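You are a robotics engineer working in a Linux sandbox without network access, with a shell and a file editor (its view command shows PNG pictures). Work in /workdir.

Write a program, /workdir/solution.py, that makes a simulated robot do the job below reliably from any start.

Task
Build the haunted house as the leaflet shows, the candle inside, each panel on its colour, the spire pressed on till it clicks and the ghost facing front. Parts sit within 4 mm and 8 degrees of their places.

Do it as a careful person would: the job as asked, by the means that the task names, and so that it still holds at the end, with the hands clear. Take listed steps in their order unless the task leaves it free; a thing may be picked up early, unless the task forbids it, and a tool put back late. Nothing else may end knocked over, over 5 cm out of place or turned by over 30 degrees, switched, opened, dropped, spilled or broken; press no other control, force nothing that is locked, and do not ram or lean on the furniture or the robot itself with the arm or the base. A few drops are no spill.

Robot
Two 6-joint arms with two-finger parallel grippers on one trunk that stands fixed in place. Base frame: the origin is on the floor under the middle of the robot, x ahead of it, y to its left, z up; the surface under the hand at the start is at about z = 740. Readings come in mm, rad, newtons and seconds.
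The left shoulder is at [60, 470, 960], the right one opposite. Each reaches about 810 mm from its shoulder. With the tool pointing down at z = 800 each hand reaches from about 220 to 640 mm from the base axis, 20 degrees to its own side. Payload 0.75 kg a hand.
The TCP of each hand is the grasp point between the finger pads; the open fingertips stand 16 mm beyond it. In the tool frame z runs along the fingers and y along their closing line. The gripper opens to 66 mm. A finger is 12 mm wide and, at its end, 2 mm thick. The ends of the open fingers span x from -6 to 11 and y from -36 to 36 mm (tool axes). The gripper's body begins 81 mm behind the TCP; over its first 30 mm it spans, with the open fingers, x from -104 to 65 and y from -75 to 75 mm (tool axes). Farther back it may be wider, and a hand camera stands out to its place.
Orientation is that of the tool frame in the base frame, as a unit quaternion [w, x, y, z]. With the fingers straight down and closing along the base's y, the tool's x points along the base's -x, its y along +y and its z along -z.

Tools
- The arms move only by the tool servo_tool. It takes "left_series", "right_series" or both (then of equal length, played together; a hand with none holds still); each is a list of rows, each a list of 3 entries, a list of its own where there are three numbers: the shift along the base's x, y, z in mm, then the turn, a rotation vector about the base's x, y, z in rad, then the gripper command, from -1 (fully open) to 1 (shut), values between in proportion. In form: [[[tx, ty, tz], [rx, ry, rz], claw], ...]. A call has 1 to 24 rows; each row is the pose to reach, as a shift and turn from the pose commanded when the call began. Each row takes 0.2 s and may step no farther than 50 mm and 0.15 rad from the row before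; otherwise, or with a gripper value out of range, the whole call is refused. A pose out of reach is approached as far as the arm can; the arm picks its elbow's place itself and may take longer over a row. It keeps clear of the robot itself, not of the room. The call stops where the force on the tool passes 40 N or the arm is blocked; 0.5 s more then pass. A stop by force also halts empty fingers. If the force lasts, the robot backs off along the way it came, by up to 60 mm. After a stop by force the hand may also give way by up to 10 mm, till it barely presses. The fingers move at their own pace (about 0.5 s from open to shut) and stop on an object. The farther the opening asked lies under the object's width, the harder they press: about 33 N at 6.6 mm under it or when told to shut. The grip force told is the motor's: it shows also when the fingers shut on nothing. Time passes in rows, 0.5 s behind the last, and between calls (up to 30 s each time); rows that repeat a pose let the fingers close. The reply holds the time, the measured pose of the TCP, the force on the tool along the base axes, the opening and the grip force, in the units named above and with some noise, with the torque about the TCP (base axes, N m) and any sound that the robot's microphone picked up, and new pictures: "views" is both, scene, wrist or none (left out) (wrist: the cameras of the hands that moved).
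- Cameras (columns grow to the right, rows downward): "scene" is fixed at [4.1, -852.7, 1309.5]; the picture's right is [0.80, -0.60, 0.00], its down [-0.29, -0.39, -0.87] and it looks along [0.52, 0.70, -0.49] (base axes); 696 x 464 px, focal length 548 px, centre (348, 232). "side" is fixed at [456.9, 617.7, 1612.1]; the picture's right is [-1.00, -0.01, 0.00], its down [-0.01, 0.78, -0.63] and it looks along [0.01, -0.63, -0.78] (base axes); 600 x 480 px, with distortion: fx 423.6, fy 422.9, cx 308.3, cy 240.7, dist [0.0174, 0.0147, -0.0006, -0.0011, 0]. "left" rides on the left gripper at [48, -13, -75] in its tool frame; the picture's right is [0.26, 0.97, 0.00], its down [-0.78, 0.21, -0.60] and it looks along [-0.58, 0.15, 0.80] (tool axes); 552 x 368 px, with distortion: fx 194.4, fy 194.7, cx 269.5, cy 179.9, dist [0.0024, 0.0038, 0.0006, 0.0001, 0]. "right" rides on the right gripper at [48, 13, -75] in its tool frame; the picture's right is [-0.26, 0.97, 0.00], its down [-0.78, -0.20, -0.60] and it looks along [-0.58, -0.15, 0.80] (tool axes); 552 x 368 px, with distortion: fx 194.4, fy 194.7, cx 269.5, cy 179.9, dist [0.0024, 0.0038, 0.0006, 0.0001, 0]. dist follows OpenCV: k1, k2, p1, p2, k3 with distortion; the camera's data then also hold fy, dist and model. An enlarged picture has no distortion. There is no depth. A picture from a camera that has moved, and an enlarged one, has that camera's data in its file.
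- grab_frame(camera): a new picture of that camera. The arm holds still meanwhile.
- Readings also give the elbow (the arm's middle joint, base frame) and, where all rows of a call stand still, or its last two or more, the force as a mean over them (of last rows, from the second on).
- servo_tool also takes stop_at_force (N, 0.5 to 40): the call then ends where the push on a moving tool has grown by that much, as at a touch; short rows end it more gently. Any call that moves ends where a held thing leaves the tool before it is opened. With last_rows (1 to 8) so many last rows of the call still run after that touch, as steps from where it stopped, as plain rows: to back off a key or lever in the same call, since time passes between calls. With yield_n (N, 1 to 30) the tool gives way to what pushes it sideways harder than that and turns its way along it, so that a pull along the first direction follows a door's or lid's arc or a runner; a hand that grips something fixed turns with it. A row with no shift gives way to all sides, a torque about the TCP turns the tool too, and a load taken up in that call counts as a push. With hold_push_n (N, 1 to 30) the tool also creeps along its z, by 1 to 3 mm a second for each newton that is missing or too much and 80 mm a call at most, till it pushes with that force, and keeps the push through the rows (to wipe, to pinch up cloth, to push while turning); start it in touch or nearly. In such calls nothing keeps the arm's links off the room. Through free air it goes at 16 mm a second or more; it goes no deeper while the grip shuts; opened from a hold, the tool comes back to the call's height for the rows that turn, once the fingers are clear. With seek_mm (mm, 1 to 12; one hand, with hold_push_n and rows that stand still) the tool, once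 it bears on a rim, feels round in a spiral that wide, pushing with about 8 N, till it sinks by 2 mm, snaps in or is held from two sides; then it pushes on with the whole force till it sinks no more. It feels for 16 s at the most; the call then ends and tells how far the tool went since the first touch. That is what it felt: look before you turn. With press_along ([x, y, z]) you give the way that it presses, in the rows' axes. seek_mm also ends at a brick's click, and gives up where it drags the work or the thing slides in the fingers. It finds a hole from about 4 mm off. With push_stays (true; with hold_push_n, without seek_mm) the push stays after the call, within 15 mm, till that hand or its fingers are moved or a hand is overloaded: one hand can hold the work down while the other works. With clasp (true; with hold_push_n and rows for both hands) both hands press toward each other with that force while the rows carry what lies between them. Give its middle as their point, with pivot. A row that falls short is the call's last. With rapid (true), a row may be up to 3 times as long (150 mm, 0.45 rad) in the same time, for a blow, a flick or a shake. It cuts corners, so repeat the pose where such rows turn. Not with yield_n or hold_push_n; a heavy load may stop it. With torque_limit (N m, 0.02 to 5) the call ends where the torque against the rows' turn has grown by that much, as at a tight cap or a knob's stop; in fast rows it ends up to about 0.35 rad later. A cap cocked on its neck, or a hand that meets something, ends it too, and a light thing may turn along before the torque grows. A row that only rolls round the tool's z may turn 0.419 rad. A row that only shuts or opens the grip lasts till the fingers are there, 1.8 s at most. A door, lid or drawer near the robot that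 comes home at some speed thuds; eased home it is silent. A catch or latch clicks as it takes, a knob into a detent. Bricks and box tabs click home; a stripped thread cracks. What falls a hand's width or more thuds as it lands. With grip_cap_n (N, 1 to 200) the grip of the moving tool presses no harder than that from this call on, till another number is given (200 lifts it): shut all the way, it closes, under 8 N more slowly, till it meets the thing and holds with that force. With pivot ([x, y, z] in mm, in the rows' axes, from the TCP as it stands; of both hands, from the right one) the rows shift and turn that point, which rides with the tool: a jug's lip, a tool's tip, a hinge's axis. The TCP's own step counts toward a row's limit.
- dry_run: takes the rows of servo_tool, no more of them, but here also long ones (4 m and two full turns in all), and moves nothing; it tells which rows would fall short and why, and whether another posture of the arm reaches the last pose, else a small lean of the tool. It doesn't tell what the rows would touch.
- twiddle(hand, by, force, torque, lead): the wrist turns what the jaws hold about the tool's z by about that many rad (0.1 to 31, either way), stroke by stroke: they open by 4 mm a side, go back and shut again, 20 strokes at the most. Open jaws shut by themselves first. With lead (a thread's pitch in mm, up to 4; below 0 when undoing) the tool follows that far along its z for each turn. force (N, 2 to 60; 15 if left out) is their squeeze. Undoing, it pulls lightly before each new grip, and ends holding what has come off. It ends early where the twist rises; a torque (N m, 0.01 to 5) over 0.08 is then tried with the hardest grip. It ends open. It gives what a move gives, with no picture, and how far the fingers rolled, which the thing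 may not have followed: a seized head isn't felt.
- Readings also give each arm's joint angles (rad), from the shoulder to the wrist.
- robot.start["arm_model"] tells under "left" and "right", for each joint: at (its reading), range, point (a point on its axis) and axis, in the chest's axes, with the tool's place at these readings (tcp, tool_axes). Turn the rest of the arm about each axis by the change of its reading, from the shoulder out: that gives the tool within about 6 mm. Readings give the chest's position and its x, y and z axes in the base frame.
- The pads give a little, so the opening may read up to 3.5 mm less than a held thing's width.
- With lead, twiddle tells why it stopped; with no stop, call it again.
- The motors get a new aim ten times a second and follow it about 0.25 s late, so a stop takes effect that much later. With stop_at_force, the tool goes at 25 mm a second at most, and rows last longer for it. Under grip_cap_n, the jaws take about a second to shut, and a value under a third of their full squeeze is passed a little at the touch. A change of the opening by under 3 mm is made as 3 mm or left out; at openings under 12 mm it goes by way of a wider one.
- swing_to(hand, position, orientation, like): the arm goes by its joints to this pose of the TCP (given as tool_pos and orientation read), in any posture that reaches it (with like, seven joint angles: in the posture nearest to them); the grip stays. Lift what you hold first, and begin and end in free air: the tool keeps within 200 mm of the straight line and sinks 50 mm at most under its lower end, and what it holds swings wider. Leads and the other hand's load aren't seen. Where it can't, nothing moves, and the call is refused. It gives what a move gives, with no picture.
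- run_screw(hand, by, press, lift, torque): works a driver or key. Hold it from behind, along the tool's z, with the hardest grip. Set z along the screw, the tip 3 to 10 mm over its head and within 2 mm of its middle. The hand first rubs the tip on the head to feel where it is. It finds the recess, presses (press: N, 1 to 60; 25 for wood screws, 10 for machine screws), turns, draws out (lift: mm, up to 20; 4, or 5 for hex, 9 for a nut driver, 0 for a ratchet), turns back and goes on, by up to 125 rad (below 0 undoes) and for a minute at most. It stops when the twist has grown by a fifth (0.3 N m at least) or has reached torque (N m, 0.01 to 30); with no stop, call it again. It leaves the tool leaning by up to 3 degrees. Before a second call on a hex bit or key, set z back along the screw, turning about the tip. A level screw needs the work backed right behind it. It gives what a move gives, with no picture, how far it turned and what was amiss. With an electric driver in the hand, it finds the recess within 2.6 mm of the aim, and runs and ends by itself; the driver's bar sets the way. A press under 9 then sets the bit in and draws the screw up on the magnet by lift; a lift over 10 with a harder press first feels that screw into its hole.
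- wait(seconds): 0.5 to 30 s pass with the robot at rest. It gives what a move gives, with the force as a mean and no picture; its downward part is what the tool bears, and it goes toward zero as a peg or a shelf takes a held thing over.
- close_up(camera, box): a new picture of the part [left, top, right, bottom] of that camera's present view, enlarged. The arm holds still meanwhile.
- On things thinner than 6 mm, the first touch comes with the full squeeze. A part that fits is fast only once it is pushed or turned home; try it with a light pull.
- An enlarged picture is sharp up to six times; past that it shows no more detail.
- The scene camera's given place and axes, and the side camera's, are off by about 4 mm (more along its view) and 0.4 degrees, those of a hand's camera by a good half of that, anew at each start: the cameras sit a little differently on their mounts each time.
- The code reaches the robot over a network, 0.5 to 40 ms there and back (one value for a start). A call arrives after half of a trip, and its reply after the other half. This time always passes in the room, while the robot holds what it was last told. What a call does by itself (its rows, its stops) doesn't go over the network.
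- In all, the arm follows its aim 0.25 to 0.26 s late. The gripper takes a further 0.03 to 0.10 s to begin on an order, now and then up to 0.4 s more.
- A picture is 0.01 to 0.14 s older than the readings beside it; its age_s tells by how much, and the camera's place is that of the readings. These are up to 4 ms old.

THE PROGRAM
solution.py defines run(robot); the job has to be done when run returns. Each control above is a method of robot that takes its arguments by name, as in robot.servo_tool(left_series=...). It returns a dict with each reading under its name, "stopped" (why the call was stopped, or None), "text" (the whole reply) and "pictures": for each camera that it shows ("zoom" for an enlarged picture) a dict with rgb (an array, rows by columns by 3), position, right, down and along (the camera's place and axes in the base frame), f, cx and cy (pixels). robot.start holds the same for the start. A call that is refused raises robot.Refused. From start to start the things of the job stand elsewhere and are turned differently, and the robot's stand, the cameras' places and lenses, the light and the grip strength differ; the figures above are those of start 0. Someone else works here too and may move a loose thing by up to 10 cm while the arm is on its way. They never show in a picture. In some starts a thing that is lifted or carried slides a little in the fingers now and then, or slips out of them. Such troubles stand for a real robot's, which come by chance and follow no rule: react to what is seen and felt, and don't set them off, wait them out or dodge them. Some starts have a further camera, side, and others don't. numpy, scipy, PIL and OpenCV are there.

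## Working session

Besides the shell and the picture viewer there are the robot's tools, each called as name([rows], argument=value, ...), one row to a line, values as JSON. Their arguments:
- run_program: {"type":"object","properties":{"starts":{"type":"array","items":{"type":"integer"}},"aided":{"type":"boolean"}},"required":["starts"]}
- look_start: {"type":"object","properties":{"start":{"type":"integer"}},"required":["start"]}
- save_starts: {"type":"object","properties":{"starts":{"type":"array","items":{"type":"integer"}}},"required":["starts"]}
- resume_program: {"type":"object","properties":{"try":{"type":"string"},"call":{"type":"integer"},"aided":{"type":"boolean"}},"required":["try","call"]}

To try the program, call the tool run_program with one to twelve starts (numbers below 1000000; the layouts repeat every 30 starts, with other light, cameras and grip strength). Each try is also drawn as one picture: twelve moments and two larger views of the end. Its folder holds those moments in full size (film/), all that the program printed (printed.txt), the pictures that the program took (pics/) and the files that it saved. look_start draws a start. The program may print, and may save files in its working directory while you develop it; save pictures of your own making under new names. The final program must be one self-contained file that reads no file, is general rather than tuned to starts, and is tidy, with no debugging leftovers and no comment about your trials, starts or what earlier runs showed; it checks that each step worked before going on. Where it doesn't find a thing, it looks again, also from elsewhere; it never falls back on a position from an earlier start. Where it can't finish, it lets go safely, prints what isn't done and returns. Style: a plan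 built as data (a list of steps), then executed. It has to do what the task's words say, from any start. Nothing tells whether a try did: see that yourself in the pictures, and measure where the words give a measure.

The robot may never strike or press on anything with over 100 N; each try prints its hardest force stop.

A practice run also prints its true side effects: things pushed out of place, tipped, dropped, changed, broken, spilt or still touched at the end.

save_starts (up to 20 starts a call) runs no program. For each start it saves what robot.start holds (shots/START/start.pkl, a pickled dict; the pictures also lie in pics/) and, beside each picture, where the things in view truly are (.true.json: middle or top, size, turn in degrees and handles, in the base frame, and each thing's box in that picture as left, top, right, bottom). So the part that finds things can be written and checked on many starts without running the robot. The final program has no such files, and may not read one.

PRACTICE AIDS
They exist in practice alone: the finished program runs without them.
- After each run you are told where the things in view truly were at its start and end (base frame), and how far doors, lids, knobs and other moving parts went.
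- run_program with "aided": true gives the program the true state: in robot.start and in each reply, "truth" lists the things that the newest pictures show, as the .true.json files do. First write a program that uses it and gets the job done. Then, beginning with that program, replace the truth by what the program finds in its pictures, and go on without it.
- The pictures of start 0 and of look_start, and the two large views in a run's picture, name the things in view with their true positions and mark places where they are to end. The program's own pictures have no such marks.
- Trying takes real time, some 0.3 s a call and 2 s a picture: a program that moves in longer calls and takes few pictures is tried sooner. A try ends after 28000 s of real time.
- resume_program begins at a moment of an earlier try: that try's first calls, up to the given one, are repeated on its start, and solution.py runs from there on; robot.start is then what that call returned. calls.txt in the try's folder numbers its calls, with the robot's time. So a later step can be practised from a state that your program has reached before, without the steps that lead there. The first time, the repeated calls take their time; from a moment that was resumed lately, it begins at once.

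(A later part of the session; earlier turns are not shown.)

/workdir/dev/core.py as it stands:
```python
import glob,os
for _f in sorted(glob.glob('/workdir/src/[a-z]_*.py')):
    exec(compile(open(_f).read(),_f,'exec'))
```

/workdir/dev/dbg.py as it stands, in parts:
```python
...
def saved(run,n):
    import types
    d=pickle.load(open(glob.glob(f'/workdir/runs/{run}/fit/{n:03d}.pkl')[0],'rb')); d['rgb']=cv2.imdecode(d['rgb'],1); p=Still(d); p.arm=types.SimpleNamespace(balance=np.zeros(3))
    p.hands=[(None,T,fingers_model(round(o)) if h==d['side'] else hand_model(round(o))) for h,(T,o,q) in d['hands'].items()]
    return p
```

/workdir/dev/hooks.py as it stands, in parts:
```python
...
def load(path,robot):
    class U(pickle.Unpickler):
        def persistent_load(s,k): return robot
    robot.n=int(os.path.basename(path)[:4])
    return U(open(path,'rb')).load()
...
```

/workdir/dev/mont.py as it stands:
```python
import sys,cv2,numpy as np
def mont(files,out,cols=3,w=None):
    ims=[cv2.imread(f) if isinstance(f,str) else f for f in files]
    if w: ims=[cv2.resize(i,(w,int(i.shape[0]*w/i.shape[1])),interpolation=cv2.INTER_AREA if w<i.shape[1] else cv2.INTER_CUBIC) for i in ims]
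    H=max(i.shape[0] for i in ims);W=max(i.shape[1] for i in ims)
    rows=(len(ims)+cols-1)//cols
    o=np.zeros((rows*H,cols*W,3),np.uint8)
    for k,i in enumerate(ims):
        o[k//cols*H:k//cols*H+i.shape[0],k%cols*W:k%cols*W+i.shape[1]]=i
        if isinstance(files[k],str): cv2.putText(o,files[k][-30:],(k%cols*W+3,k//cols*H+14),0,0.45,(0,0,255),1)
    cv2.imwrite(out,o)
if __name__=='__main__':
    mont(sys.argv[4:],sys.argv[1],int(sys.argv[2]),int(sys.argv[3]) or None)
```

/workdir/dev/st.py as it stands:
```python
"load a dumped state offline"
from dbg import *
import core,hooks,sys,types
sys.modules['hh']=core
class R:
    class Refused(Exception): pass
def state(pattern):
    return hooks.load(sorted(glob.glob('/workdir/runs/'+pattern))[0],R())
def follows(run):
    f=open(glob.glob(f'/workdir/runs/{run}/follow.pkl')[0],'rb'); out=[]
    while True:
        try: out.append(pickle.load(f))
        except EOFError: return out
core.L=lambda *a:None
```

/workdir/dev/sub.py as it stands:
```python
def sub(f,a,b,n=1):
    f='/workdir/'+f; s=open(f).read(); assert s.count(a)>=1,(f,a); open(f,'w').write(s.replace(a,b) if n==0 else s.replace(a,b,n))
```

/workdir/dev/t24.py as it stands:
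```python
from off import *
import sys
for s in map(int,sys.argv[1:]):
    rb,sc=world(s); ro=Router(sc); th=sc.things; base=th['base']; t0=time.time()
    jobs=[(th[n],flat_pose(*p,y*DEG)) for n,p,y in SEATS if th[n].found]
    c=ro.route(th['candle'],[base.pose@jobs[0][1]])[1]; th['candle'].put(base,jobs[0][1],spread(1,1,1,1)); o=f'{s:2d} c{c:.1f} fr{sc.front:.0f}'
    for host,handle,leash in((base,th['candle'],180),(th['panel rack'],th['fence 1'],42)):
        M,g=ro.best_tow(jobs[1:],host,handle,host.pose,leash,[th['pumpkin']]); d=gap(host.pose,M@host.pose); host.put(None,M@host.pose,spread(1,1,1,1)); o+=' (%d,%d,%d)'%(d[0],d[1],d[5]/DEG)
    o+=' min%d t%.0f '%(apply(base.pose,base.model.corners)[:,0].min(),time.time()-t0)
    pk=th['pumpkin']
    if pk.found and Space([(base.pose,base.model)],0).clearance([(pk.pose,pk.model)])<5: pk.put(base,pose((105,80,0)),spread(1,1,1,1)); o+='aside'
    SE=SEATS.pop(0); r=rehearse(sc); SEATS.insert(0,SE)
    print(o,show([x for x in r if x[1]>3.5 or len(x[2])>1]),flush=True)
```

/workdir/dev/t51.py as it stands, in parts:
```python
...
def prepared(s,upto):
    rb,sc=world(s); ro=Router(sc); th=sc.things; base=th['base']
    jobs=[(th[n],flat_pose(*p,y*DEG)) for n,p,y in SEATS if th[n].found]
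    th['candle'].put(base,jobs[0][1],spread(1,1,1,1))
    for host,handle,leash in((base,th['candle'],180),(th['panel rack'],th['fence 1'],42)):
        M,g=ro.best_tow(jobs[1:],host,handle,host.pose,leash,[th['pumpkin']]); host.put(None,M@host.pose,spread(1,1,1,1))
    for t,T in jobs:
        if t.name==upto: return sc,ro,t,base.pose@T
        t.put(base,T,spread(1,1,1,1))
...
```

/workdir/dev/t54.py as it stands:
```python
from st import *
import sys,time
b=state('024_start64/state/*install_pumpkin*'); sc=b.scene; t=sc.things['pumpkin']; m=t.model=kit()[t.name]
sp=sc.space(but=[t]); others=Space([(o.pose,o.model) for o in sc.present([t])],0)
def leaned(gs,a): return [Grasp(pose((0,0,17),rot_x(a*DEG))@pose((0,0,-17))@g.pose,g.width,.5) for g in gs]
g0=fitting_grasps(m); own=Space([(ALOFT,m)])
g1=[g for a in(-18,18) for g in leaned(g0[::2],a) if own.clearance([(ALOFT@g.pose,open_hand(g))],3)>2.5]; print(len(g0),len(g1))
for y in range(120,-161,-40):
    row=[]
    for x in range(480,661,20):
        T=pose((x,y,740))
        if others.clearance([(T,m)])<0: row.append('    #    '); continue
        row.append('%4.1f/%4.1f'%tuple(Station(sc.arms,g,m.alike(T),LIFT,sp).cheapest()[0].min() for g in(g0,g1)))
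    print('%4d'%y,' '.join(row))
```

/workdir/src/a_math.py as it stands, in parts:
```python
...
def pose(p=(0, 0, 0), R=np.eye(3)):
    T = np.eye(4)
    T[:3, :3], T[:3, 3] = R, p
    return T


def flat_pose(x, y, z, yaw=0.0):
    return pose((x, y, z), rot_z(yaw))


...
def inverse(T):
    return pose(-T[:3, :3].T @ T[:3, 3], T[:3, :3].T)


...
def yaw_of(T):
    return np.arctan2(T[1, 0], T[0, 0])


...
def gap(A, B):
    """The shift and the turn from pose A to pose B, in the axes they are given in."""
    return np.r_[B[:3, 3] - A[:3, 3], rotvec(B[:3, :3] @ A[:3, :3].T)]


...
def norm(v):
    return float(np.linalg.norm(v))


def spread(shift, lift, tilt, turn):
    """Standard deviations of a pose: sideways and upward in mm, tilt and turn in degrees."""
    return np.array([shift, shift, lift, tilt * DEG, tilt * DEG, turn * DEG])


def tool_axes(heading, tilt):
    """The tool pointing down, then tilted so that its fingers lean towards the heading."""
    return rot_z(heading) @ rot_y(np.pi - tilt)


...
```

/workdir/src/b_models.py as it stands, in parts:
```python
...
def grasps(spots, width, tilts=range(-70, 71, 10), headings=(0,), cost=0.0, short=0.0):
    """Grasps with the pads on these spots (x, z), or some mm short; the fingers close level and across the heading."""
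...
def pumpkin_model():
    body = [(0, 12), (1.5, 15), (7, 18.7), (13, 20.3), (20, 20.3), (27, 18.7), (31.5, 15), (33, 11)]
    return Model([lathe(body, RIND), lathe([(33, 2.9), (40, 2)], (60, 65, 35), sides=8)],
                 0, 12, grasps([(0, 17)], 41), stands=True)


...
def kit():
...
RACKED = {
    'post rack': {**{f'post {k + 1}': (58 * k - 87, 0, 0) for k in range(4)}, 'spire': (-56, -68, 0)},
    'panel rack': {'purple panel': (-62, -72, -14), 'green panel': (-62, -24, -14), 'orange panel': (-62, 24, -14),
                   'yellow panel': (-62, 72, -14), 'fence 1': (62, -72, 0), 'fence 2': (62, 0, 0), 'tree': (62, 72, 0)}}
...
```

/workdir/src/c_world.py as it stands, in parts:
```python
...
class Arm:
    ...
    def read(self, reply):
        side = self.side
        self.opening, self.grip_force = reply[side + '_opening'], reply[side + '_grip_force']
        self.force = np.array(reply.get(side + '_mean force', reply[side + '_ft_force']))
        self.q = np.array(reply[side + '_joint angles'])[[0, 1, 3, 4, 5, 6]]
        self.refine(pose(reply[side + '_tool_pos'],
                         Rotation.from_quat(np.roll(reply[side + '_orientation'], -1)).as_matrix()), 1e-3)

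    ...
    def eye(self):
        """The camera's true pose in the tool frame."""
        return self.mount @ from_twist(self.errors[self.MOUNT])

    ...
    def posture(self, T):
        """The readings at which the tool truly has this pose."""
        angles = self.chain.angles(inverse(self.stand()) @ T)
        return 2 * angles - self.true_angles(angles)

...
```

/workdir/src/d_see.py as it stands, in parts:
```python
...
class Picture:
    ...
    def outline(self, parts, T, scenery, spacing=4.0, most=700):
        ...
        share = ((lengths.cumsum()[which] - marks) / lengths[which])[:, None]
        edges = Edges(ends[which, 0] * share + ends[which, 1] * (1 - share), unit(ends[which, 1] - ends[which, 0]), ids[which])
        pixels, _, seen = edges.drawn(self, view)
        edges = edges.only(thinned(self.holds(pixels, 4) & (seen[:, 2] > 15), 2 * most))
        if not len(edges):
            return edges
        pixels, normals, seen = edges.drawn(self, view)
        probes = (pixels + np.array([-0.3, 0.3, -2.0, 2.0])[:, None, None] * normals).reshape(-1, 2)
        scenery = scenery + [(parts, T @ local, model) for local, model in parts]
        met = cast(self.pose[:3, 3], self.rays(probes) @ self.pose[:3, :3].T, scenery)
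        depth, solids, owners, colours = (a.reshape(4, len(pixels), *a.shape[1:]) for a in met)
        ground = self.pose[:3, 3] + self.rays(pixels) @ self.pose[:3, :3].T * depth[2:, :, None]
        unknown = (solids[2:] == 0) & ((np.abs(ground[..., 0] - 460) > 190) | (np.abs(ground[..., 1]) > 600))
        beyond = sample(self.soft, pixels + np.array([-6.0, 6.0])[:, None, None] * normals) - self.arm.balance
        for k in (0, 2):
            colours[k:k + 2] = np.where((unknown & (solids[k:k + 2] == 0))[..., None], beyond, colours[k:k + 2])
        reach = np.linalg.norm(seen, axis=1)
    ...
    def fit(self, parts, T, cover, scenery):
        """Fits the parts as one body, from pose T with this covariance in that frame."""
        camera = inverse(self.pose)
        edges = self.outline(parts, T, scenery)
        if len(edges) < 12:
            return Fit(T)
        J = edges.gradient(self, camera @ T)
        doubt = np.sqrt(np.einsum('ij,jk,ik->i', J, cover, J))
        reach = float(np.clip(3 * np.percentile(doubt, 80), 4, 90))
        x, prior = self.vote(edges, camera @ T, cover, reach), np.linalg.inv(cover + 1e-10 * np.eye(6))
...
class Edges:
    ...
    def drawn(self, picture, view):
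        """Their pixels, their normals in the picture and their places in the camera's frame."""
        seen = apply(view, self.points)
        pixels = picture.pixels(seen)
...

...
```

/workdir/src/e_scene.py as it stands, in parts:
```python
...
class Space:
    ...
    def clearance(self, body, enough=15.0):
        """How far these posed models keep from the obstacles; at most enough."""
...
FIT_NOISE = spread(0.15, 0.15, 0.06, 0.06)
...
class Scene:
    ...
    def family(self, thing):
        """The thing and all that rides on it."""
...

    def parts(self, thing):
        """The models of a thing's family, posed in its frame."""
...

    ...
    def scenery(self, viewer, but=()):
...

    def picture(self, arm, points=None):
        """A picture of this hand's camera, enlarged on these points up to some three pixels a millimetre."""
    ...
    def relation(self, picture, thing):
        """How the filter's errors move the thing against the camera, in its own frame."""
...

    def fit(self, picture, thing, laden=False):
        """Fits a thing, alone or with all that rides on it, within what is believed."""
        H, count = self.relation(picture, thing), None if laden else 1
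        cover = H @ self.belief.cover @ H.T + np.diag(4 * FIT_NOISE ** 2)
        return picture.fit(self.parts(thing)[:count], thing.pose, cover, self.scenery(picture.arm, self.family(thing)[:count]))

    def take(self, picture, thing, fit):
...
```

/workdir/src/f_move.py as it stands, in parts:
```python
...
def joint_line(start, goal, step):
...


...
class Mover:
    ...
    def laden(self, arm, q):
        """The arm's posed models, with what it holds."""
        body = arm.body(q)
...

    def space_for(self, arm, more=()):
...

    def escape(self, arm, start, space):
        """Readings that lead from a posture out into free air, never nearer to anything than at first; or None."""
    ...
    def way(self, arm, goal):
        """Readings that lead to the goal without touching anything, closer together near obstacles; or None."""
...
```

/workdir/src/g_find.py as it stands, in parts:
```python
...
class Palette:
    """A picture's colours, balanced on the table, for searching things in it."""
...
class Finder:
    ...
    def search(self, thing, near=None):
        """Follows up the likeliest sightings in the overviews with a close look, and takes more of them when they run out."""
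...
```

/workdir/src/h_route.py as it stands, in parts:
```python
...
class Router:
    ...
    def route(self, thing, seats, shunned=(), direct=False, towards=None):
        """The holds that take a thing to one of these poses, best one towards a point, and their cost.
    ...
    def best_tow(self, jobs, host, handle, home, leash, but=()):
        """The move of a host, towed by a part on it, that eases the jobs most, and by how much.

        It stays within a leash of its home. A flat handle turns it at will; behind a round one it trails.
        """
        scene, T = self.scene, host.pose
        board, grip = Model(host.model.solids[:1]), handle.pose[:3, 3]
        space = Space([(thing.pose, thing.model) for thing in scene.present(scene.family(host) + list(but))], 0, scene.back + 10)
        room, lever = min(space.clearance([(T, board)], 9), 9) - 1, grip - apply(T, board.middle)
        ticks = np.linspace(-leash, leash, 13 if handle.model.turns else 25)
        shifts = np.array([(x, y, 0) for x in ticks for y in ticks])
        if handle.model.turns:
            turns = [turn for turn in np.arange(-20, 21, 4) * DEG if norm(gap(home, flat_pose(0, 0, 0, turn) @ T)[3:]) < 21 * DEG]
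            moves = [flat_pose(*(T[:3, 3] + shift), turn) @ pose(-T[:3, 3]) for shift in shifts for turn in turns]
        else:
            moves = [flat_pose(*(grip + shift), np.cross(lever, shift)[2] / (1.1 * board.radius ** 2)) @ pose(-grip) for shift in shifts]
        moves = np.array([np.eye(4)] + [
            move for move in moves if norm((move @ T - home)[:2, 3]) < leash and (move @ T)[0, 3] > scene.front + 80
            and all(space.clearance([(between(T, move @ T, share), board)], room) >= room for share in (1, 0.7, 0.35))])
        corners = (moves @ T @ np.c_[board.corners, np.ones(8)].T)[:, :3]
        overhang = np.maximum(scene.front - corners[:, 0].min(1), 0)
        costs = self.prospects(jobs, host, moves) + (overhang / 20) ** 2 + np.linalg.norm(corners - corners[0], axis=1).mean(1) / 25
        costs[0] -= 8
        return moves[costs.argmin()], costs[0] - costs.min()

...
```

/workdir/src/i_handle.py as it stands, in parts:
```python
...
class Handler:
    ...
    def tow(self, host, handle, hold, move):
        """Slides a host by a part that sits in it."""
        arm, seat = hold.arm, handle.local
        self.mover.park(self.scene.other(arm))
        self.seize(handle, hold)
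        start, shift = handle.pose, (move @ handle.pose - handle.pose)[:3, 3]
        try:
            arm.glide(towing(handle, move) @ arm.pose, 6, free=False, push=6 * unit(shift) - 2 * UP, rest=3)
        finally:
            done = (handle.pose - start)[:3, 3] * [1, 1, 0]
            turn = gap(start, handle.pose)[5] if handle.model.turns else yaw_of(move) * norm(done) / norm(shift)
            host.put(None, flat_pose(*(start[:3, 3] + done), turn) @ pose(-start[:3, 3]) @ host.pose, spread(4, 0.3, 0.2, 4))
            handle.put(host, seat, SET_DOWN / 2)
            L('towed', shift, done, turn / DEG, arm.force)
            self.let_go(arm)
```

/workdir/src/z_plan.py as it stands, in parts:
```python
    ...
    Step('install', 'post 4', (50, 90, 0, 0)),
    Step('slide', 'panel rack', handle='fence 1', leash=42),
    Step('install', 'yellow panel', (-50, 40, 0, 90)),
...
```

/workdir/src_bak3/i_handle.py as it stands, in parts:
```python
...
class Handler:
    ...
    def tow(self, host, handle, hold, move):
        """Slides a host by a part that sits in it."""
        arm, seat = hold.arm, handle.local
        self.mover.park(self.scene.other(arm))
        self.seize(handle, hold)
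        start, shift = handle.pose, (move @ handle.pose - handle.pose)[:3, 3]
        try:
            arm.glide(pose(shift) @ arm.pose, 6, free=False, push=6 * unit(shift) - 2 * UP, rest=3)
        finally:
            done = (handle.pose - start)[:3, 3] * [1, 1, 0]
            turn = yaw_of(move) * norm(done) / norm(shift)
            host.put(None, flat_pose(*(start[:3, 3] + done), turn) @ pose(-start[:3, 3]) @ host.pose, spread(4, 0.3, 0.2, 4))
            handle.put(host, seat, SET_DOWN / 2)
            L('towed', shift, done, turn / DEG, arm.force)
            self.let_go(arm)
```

```bash
cd /workdir/dev && sed -i 's/^g1=.*/g1=[g for g in grasps([(0,19)],41,short=7) if own.clearance([(ALOFT@g.pose,open_hand(g))],3)>2.5]/; s/range(120,-161,-40)/range(120,-81,-40)/; s/range(480,661,20)/range(500,541,8)/' t54.py && python t54.py; cat > t55.py <<'E'
from st import *
import sys,time
b=state('024_start65/state/*install_ghost*'); sc=b.scene; mv=b.mover; arm=sc.arms[0]
import pickle
F=follows('024_start65'); 
for a in sc.arms: a.q=[f for f in F if f['side']==a.side and f['t']<1437][-1]['q']; print(a.side,a.pose[:3,2:].T.round(2).tolist(),a.q.round(2).tolist())
sp=mv.space_for(arm); print(sp.clearance(mv.laden(arm,arm.q),30))
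e=mv.escape(arm,arm.q,sp); print(e and len(e))
home=arm.posture(pose((330, arm.flank * 430, 1080), tool_axes(0, 0.15))); print(mv.way(arm,home) is not None)
holds,c=b.router.route(sc.things['ghost'],[b.base.pose@b.seats[sc.things['ghost']]]); print(c,holds[0].arm.side)
E
python t55.py; awk '$1>=1407 && $1<=1480' ../runs/024_start65/log.txt
```

```text
 120     #         #         #      3.0/ 1.8  1.1/ 0.2  1.0/ 0.0
  80     #         #      inf/ inf  1.6/ 0.6  1.2/ 0.6  1.2/ 0.5
  40     #      inf/ inf  inf/ 2.0  1.3/ 1.2  1.4/ 1.1  1.3/ 0.1
   0  inf/ inf  inf/ 3.5  inf/ 1.8  1.7/ 1.1  1.6/ 0.4  1.2/ 0.2
 -40  inf/ inf  2.0/ 1.2  1.3/ 0.2  1.3/ 0.1  1.3/ 0.1  1.3/ 0.0
 -80  1.1/ 0.1  1.1/ 0.2  1.1/ 0.0  1.2/ 0.0  1.2/ 0.0  1.2/ 0.0
left [[0.82, 0.26, -0.5], [323.46, 130.03, 814.47]] [1.31, 0.66, 1.87, -1.15, 1.12, 2.48]
right [[0.25, 0.73, -0.64], [637.13, -498.74, 877.26]] [-0.34, 0.89, 1.01, 0.94, 1.34, -2.25]
14.752167824213132
4
True
0.02417299488403624 right
1407   p197 l base sh 0.99 n 347 su 1 [-0.   0.  -0.  -0.   0.2  0.2]
1407   p197 l pumpkin sh 0.80 n 72 su 1 [-0.1 -0.3 -0.5 -0.1  0.  -0. ]
1407 PLACED pumpkin [ 0.1 -0.1  0.3 -0.4  0.1  0.2]
1407 ===== install ghost 656 cpu 68
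1412   p198 r ghost sh 0.98 n 49 su 0 [-0.2 -0.1  0.2  0.   0.   0.7]
1421   p199 r ghost sh 0.75 n 38 su 0 [ 0.2  0.1  0.1 -0.   0.   0.1]
1435   p200 r ghost sh 0.96 n 79 su 0 [-0.2 -0.4  0.4  0.  -0.  -0.5]
1435   p200 r ghost sh 0.92 n 143 su 1 [-0.1  0.2  0.3  0.9  0.3 -2.4]
1436 route ghost 0.5 [('right', array([357., -16., 772.]))]
1438 TROUBLE the left arm finds no free way
1438 route ghost 1.3 [('right', array([357., -16., 772.]))]
1440 TROUBLE the left arm finds no free way
1441 route ghost 1.7 [('right', array([357., -16., 772.]))]
1468   p201 r ghost sh 0.86 n 87 su 1 [ 0.8  0.1  0.  -0.2 -0.1  0. ]
1470   p202 r ghost sh 0.84 n 85 su 0 [-0.1  0.1  0.  -0.1 -0.   0.1]
1472   p203 r ghost sh 0.82 n 79 su 0 [ 0.  -0.1  0.2 -0.1 -0.   0. ]
1476 reach miss [ 0.9 -0.3 -0.4] [-0.2 -0.3 -0.3]
1478 grip 27.0 [ 1.  -0.  -0.4 -0.   0.2  0. ]
```

```bash
cd /workdir/dev && cat >> t55.py <<'E'
for k in range(8):
    t0=time.time(); p=mv.way(arm,home); print(p and len(p),'%.1f'%(time.time()-t0),end=' | ')
print()
e=mv.escape(arm,arm.q,sp); print([round(sp.clearance(mv.laden(arm,q),40)) for q in e], e[-1].round(2).tolist(), home.round(2).tolist())
print([round(sp.clearance(mv.laden(arm,q),40)) for q in joint_line(e[-1],home,40)])
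E
python t55.py | tail -3;  grep -B12 -A1 "TROUBLE" ../runs/024_start80/log.txt | cut -c1-150
```

```text
None 2.1 | 55 1.9 | 44 2.1 | None 1.9 | 49 0.9 | 42 1.4 | None 2.0 | 45 1.8 | 
[15, 19, 21, 27] [1.32, 0.6, 1.83, -1.11, 1.16, 2.39] [0.14, -0.38, 1.9, 0.05, 1.42, 0.14]
[23, 15, 8, 3, 1, 7, 19, 28, 37, 40, 40, 40, 40, 40, 40, 40, 40, 40, 40, 40, 40, 40, 40, 40, 40, 40, 40, 40, 40, 40, 40]
 608   p94 l yellow panel sh 0.99 n 89 su 1 [-0.1 -0.1  0.2  0.1 -2.5  0.1]
 610   p95 l panel rack sh 0.99 n 66 su 0 [-0.  -0.   0.2 -0.   0.1  0. ]
 610   p95 l yellow panel sh 0.99 n 69 su 0 [ 0.3 -0.2  0.1  0.  -0.  -0.1]
 613   p96 l panel rack sh 0.96 n 60 su 0 [-0.   0.1 -0.   0.   0.  -0. ]
 613   p96 l yellow panel sh 0.99 n 67 su 0 [ 0.1 -0.   0.  -0.1 -0.  -0.1]
 615 reach miss [-1.3  2.1  0.5] [ 0.2  0.3 -0.1]
 619   p97 l panel rack sh 0.98 n 57 su 0 [-0.1 -0.1  0.1 -0.   0.   0.1]
 619   p97 l yellow panel sh 0.99 n 64 su 0 [ 0.1 -0.1  0.  -0.  -0.  -0.1]
 622 reach miss [-1.2  1.6  2.3] [0.2 0.2 0.1]
 626   p98 l panel rack sh 0.96 n 59 su 0 [-0.1  0.1  0.1 -0.   0.   0. ]
 626   p98 l yellow panel sh 0.99 n 63 su 0 [ 0.1 -0.   0.  -0.  -0.  -0. ]
 628 reach miss [-2.9  2.3  2.9] [ 0.2  0.4 -0.1]
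 629 TROUBLE the fingers do not get round the yellow panel
 629 route yellow panel 7.9 [('left', array([ 392., -105.,  772.]))]
--
1030   p144 l purple panel sh 0.98 n 69 su 2 [-0.1 -0.1  0.   0.1 -2.8 -0. ]
1033   p145 l panel rack sh 1.00 n 353 su 0 [-0.2 -0.3  0.1 -0.   0.1  0. ]
1033   p145 l purple panel sh 0.74 n 68 su 0 [ 0.2  0.2  0.  -0.  -0.1  0.1]
1036   p146 l panel rack sh 1.00 n 367 su 0 [ 0.   0.  -0.2  0.   0.1  0. ]
1036   p146 l purple panel sh 0.85 n 64 su 0 [ 0.1  0.1  0.   0.  -0.1  0. ]
1038 reach miss [ 1.3 -2.4  0.7] [0.2 0.4 0.3]
1042   p147 l panel rack sh 1.00 n 363 su 0 [-0.2 -0.1 -0.1 -0.   0.  -0. ]
1042   p147 l purple panel sh 0.98 n 61 su 0 [ 0.1  0.1 -0.   0.  -0.1  0. ]
1044 reach miss [ 1.3 -2.7  2.5] [-0.1  0.4  0. ]
1049   p148 l panel rack sh 1.00 n 371 su 0 [-0.   0.  -0.1 -0.   0.   0. ]
1049   p148 l purple panel sh 0.88 n 63 su 0 [ 0.1  0.   0.   0.  -0.   0. ]
1053 reach miss [ 3.9 -2.3  1.8] [0.1 0.9 0.2]
1055 TROUBLE the fingers do not get round the purple panel
1055 route purple panel 0.9 [('left', array([294., -89., 772.]))]
--
1608    at 0 left [ 0.3 -1.7  5.8] [-6.6  6.5  6.1]
1612    at 0 left [-0.5 -0.9  0.4] [-0.8  0.3  8.9]
1622   p215 r base sh 0.85 n 187 su 1 [-0.  -0.3  0.2  0.1  0.1  0. ]
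1622   p215 r pumpkin sh 0.92 n 70 su 0 [-0.2  0.8  0.1  0.1 -0.6  0.1]
1622   p216 l base sh 0.99 n 401 su 2 [ 0.2  0.4  0.4 -0.   0.2  0.1]
1622   p216 l pumpkin sh 0.84 n 89 su 0 [-0.1  0.2  0.1 -0.2 -0.1 -0.1]
1622 PLACED pumpkin [ 0.2 -0.7 -0.   0.1  0.6  0. ]
1622 ===== install ghost 730 cpu 68
1634   p217 r ghost sh 0.99 n 63 su 0 [-0.3  0.2  0.  -0.  -0.   0.2]
1646   p218 r ghost sh 0.52 n 42 su 0 [-0.7  0.1 -0.  -0.   0.   0.1]
1646   p218 r ghost sh 0.52 n 42 su 0 [-0.7  0.1 -0.  -0.   0.   0. ]
1646   p218 r ghost sh 0.52 n 42 su 0 [-0.7  0.1 -0.  -0.   0.   0.1]
1646 TROUBLE the ghost is not where it was
1660   p219 r ghost sh 0.90 n 29 su 0 [-0.  -0.4  0.1 -0.  -0.   0.1]
```

```bash
cd /workdir/dev && cat > t56.py <<'E'
from st import *
import sys
np.set_printoptions(precision=1,suppress=True,linewidth=200)
F=follows(sys.argv[1]); a,b=map(float,sys.argv[2:4])
for f in F:
    if a<=f['t']<=b and len(f['path'])<12:
        print('%4d'%f['t'],f['side'][0],'move',(f['path'][-1]-f['q0'])*1e3,'err',(f['q']-f['path'][-1])*1e3,'lag',f['lag']*1e3)
        last=f
print(last['band']*1e3,last['q'].round(2).tolist())
E
python t56.py 024_start80 611 629; python t56.py 024_start80 1034 1054; python t56.py 024_start61 864 884
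```

```text
 612 l move [ 25.9  31.2  -7.8  10.4 -30.2  -2. ] err [-2.5 -1.  -2.   0.6  1.  -3.2] lag [-5.   5.3 11.5 -5.3  3.8 -0.6]
 614 l move [ 16.2  22.5  -6.1   8.2 -17.9   1.1] err [-0.7 -4.  -0.5 -1.3 -1.7  1.3] lag [-3.2  2.3 13.  -7.1  1.1 -1.7]
 615 l move [ 13.4  22.9  -6.5   9.1 -14.3  -3.5] err [-0.   1.5 -6.1  3.4 -1.2 -1.1] lag [-2.5  7.9  7.4 -2.4  1.6  1.5]
 617 l move [-50.9 -73.9  26.9 -35.1  68.2  11.2] err [ 4.5  4.2 -4.1  0.9 -0.3  6.4] lag [ 7.  51.8 -4.6  0.3 -5.6  3.4]
 618 l move [ 18.6  27.3  -2.9  13.3 -31.  -11.5] err [-0.4  2.1 -7.9  1.2  5.9  2.4] lag [-2.9  8.4  5.6 -4.7  8.6  5. ]
 620 l move [ 14.3  19.4   0.6   8.  -24.4  -4.1] err [-0.9  0.1 -2.8  5.7 -0.1 -6.8] lag [-3.4  6.5  4.2 -0.1  2.6 -4.2]
 622 l move [ 13.6  18.8  -4.1   2.2 -15.8   4.6] err [-2.8 -1.5 -5.   2.1  4.9 -2.8] lag [-5.3  4.9  8.5 -3.7  7.6 -5.8]
 624 l move [-48.2 -71.   25.8 -33.8  62.1  13. ] err [ 1.2 -2.2  2.9  0.  -1.5 -1.4] lag [ 3.7 45.3  2.4 -0.6 -6.9 -4.4]
 625 l move [ 21.9  33.8 -10.   14.2 -29.8  -3.7] err [-1.2 -6.   0.4 -1.3 -0.3 -4.4] lag [-3.7  0.3 13.9 -7.2  2.5 -1.8]
 627 l move [ 15.5  27.3  -8.2   9.6 -17.5   4.1] err [-3.6  0.4 -5.8  4.4  2.3 -1.9] lag [-6.1  6.8  7.7 -1.4  5.1 -4.9]
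 628 l move [ 16.3  18.5  -1.1   3.5 -18.3  -0.2] err [-0.6 -4.4 -6.2  0.3  2.7  3. ] lag [-3.1  2.   7.3 -5.6  5.4 -0. ]
[[-2.5  6.4 -0.5 -5.8 -5.3 -3. ]
 [ 2.5 48.6 13.5 -0.5  2.8  2.6]] [0.2, 0.72, 1.4, 0.86, 0.99, 1.34]
1035 l move [ 22.8  45.7  -1.2  37.5 -42.9 -27.7] err [-3.2 -1.2 -2.   2.8  0.3 -8.2] lag [-5.7  2.5 11.5 -2.3  3.4 -5.6]
1037 l move [ 16.7  30.8   0.3  20.7 -27.   -8.5] err [ -0.9  -1.2  -0.7   7.2  -1.9 -11.8] lag [-3.4  2.5  9.7  2.1  1.1 -9.2]
1038 l move [ 13.2  27.1  -3.5  12.6 -19.7  -2.7] err [-1.1  1.5 -7.4  0.7  2.  -6.3] lag [-3.6  5.3  6.1 -4.3  4.9 -3.7]
1040 l move [ -49.2 -102.3   17.3  -75.3   89.2   60. ] err [ 0.2  2.9 -1.8 -6.2 -0.1  5.7] lag [ 2.7 38.2 -2.3 -6.2 -5.   2.7]
1041 l move [ 22.7  41.4  -0.4  38.1 -42.7 -28.6] err [-1.4  0.9 -8.3 -5.2  2.3  0.3] lag [ -3.9   4.6   5.2 -10.3   5.4   2.9]
1043 l move [ 14.6  28.4   6.5  28.9 -27.6 -17.5] err [-0.2 -4.  -2.1 -2.1  3.9  3.4] lag [-2.7 -0.2 -2.6 -7.1  6.9  6. ]
1044 l move [ 12.5  29.9  -2.1  21.9 -25.5 -17.9] err [ -0.9  -4.2  -7.2 -10.6   2.2   8.5] lag [ -3.4  -0.4   6.3 -15.6   5.1  11.1]
1046 l move [-49.4 -96.7  17.1 -64.2  89.   45.3] err [-1.6  0.7 -0.8 -6.7  1.7  2.2] lag [ 0.9 36.  -1.3 -6.6 -3.3 -0.8]
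1048 l move [ 24.5  43.7  -1.4  38.7 -44.4 -25.2] err [-0.4  1.3 -5.6 -2.6  0.2 -2.8] lag [-2.9  4.9  7.9 -7.7  3.3 -0.2]
1051 l move [ 13.6  28.5   2.6  24.5 -24.5 -12.7] err [ 2.1 -1.7 -2.5 -6.6  2.2  3.1] lag [ -0.4   2.   -3.  -11.6   5.2   5.7]
1053 l move [ 10.3  27.6  -1.7  26.4 -23.8 -17.6] err [ 5.6 -6.8 -3.6 -0.4 -6.9 -1.7] lag [ 3.1 -2.9  9.9 -5.4 -4.   0.9]
[[-2.5  3.8 -0.5 -5.  -5.  -3. ]
 [ 2.5 37.  13.5  0.3  3.1  2.6]] [0.38, 0.34, 2.01, 0.81, 0.67, -1.76]
 866 r move [ -8.2  10.1   7.9   4.9 -15.2  -4.8] err [ 2.9 -2.7  4.4 -2.7 -5.9  3.6] lag [ 5.4  2.4  3.9 -4.7 -1.7  6.2]
 868 r move [ -2.9   6.1  10.6   2.  -12.3  -0.9] err [ 1.3 -3.   4.  -1.7 -5.7  0.4] lag [ 3.8  2.1  3.5 -3.7 -1.5  3. ]
 871 r move [-3.5  4.9  5.7  3.2 -8.3  0.4] err [ 2.3  2.  -2.  -0.6 -3.8  0.1] lag [ 4.8  7.1 -2.5 -2.5  0.4  2.7]
 872 r move [-2.2 -0.1  9.1  0.2 -5.2  1.2] err [ 1.9  1.3 -6.2  1.4  4.2  1. ] lag [ 4.4  8.4 -6.7 -0.6  8.4 -2. ]
 875 r move [ -1.7 -12.1 -41.1   0.9  53.4  -9.6] err [-3.1  7.9 -4.2  3.1  1.6 -3.9] lag [-0.6 50.6  9.2  1.2 -2.3 -1.3]
 877 r move [  3.3  -4.9  19.7  -3.8 -19.9   6.4] err [-1.9  3.6  2.  -1.3 -4.5 -0.1] lag [-4.4 46.4  1.5  2.  -0.3 -3.1]
 879 r move [  1.9  -0.2  13.    0.6 -13.7   2.8] err [-0.2 -0.9  0.3 -0.9  1.8  0.9] lag [-2.7 41.9 -0.2 -2.9  6.  -2.1]
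 882 r move [ -0.    3.1   8.9  -1.2 -12.    0.8] err [ 0.4  1.1 -0.8 -1.5 -2.9  2.7] lag [-1.8  6.3 -1.3  1.9  1.3 -0.3]
 883 r move [-0.3  0.8  7.9  1.  -6.  -1.4] err [-0.2  3.5 -5.   2.8 -1.3 -2.3] lag [-1.9  8.7 -5.5  0.9  2.9  0.3]
[[-2.5  5.2 -0.5 -2.  -3.9 -3. ]
 [ 2.5 42.9 13.5  3.3  4.2  2.6]] [0.87, 0.38, 1.38, -0.14, 1.27, 0.93]
```

```bash
cd /workdir/dev && python - <<'E'
from sub import sub
sub('src/d_see.py',"scenery = scenery + [(parts, T @ local, model) for local, model in parts]","scenery = scenery(T) + [(parts, T @ local, model) for local, model in parts]")
sub('src/d_see.py','''"""Fits the parts as one body, from pose T with this covariance in that frame."""''','''"""Fits the parts as one body, from pose T with this covariance in that frame; scenery(T) tells what else is there."""''')
sub('src/e_scene.py',"""        H, count = self.relation(picture, thing), None if laden else 1
        cover = H @ self.belief.cover @ H.T + np.diag(4 * FIT_NOISE ** 2)
        return picture.fit(self.parts(thing)[:count], thing.pose, cover, self.scenery(picture.arm, self.family(thing)[:count]))
""","""        H, parts, others = self.relation(picture, thing), self.parts(thing), self.scenery(picture.arm, self.family(thing))
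        cover, count = H @ self.belief.cover @ H.T + np.diag(4 * FIT_NOISE ** 2), len(parts) if laden else 1
        return picture.fit(parts[:count], thing.pose, cover, lambda T: others + [(None, T @ local, model) for local, model in parts[count:]])
""")
E
cat > t57.py <<'E'
from st import *
import pickle
K=kit()
for n in (93,97,98):
    p=saved('024_start61',n); d=pickle.load(open(f'/workdir/runs/024_start61/fit/{n:03d}.pkl','rb')); P=d['things']; T=P['panel rack']
    riders=[(inverse(T)@P[k],K[k]) for k in RACKED['panel rack']]; others=p.hands+[(None,P[k],K[k]) for k in P if k not in RACKED['panel rack'] and k!='panel rack']
    Palette(p,p.pose,others+[(None,T,K['panel rack'])])
    f=p.fit([(np.eye(4),K['panel rack'])],T,np.diag(spread(4,.5,.2,4)**2),lambda T:others+[(None,T@l,m) for l,m in riders]); print(n,f.share,f.count,gap(T,f.pose)*[1,1,1,57,57,57])
    im=p.rgb[:,:,::-1].copy(); u,_,_=f.edges.drawn(p,inverse(p.pose)@f.pose)
    for q,ok in zip(u,f.good): cv2.circle(im,tuple(q.round().astype(int)),1,(0,255,0) if ok else (0,0,255),-1)
    cv2.imwrite(f'/tmp/{n}.png',im)
from mont import mont
mont(['/tmp/93.png','/tmp/97.png','/tmp/98.png'],'/workdir/v/a.png',3,640)
E
python t57.py
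```

```text
93 0.9149200187629593 189 [11.19 -8.86  0.28  0.03 -0.08 -7.39]
97 0.8154131784160378 145 [ 7.82 -3.28  0.42 -0.07 -0.05 -5.11]
98 0.9751686456778302 155 [ 7.99 -2.9   0.01 -0.02  0.03 -4.95]
```

```bash
cd /workdir && cat > dev/inhand.py <<'E'
import re,glob,sys,collections
R=collections.defaultdict(list)
for run in sorted(glob.glob('/workdir/runs/'+sys.argv[1])):
    L=open(run+'/log.txt').read().split('\n')
    for k,l in enumerate(L):
        if ' lifted ' in l:
            m=re.search(r'p(\d+) (\w) (.*) sh ([\d.]+) n (\d+) su (\d+) \[(.*)\]',L[k+1])
            if m: R[m[3].split()[-1] if 'panel' in m[3] else m[3].split()[0]].append('%d/%s'%(float(m[4])*100,m[5]))
for n,v in R.items(): print(n,' '.join(v[:40]))
E
python dev/inhand.py '024*'
```

```text
candle 88/38 76/45 78/47 83/48 92/71 84/36
post 99/44 99/47 95/36 95/30 99/53 67/23 98/42 97/49 99/59 97/59 98/47 99/58 95/39 96/31 94/34 98/30 92/36 87/31 92/33 92/32 100/53 99/42 97/46 65/26
panel 70/47 71/55 25/37 99/69 97/28 98/35 94/33 85/56 96/71 99/58 82/59 71/52 84/31 96/36 28/35 99/29 77/46 61/60 92/30 81/56 99/58 73/23 76/54
pumpkin 93/60 75/44 89/57 76/39 95/58 87/58 79/46 95/57 84/55
ceiling 99/126 100/120 82/154 99/190 95/124
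roof 87/163 94/104 93/144 96/143 85/164
spire 100/49 98/47 92/34 99/37 94/47
ghost 71/30 94/45 52/14 96/51 85/68 90/75
tree 100/72 92/88 100/77 96/55
fence 94/86 95/92 95/83 97/86 88/72 62/74 92/24 77/21
```

```bash
cd /workdir/dev && python - <<'E'
from sub import sub
# tow
sub('src/h_route.py',"""        It stays within a leash of its home. A flat handle turns it at will; behind a round one it trails.
""","""        It turns as it trails behind the part, and stays within a leash of its home.
""")
s=open('/workdir/src/h_route.py').read()
a=s.index("        ticks = np.linspace(-leash, leash, 13"); b=s.index("        moves = np.array([np.eye(4)] + [")
s=s[:a]+'''        ticks = np.linspace(-1.3 * leash, 1.3 * leash, 31)
        moves = [flat_pose(*(grip + (x, y, 0)), (lever[0] * y - lever[1] * x) / (board.radius ** 2 + norm(lever[:2]) ** 2)) @ pose(-grip)
                 for x in ticks for y in ticks]
'''+s[b:]
open('/workdir/src/h_route.py','w').write(s)
sub('src/i_handle.py',"turn = gap(start, handle.pose)[5] if handle.model.turns else yaw_of(move) * norm(done) / norm(shift)","turn = yaw_of(move) * norm(done) / norm(shift)")
sub('src/z_plan.py',"handle='fence 1', leash=42","handle='purple panel', leash=44")
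sub('src/b_models.py',"grasps([(0, 17)], 41), stands=True)","grasps([(0, 17)], 41) + grasps([(0, 19)], 41, cost=2, short=7), stands=True)")
E
sed -i "s/th\['fence 1'\],42/th['purple panel'],44/" t24.py t51.py; python t24.py 1 10 26 12 | cut -c1-200
```

```text
 1 c2.6 fr285 (0,0,0) (-43,-2,6) min298 t11  yel:lr9.7 ght:linf tre:lr5.3 fe1:lr4.9 t=1
10 c4.2 fr306 (-103,61,-7) (-35,11,2) min236 t10  yel:lr9.9 grl:l4.2 tre:linf fe1:l4.8 t=1
26 c2.6 fr295 (-118,-14,8) (-43,3,5) min227 t9  ght:rr8.2 fe1:lr5.1 fe2:lr7.7 t=1
12 c3.3 fr304 (-124,29,2) (0,0,0) min267 t9   t=0
```

```bash
cd /workdir && wc -l src/*.py && ls runs | tail -20
```

```text
   237 src/a_math.py
   201 src/b_models.py
   369 src/c_world.py
   257 src/d_see.py
   126 src/e_scene.py
   184 src/f_move.py
   343 src/g_find.py
   268 src/h_route.py
   260 src/i_handle.py
   206 src/j_build.py
    39 src/z_plan.py
  2490 total
021_start8
022_start0
023_start1
023_start10
023_start11
023_start12
023_start13
023_start14
023_start15
023_start2
023_start3
023_start5
023_start6
023_start9
024_start61
024_start64
024_start65
024_start77
024_start80
024_start86
```

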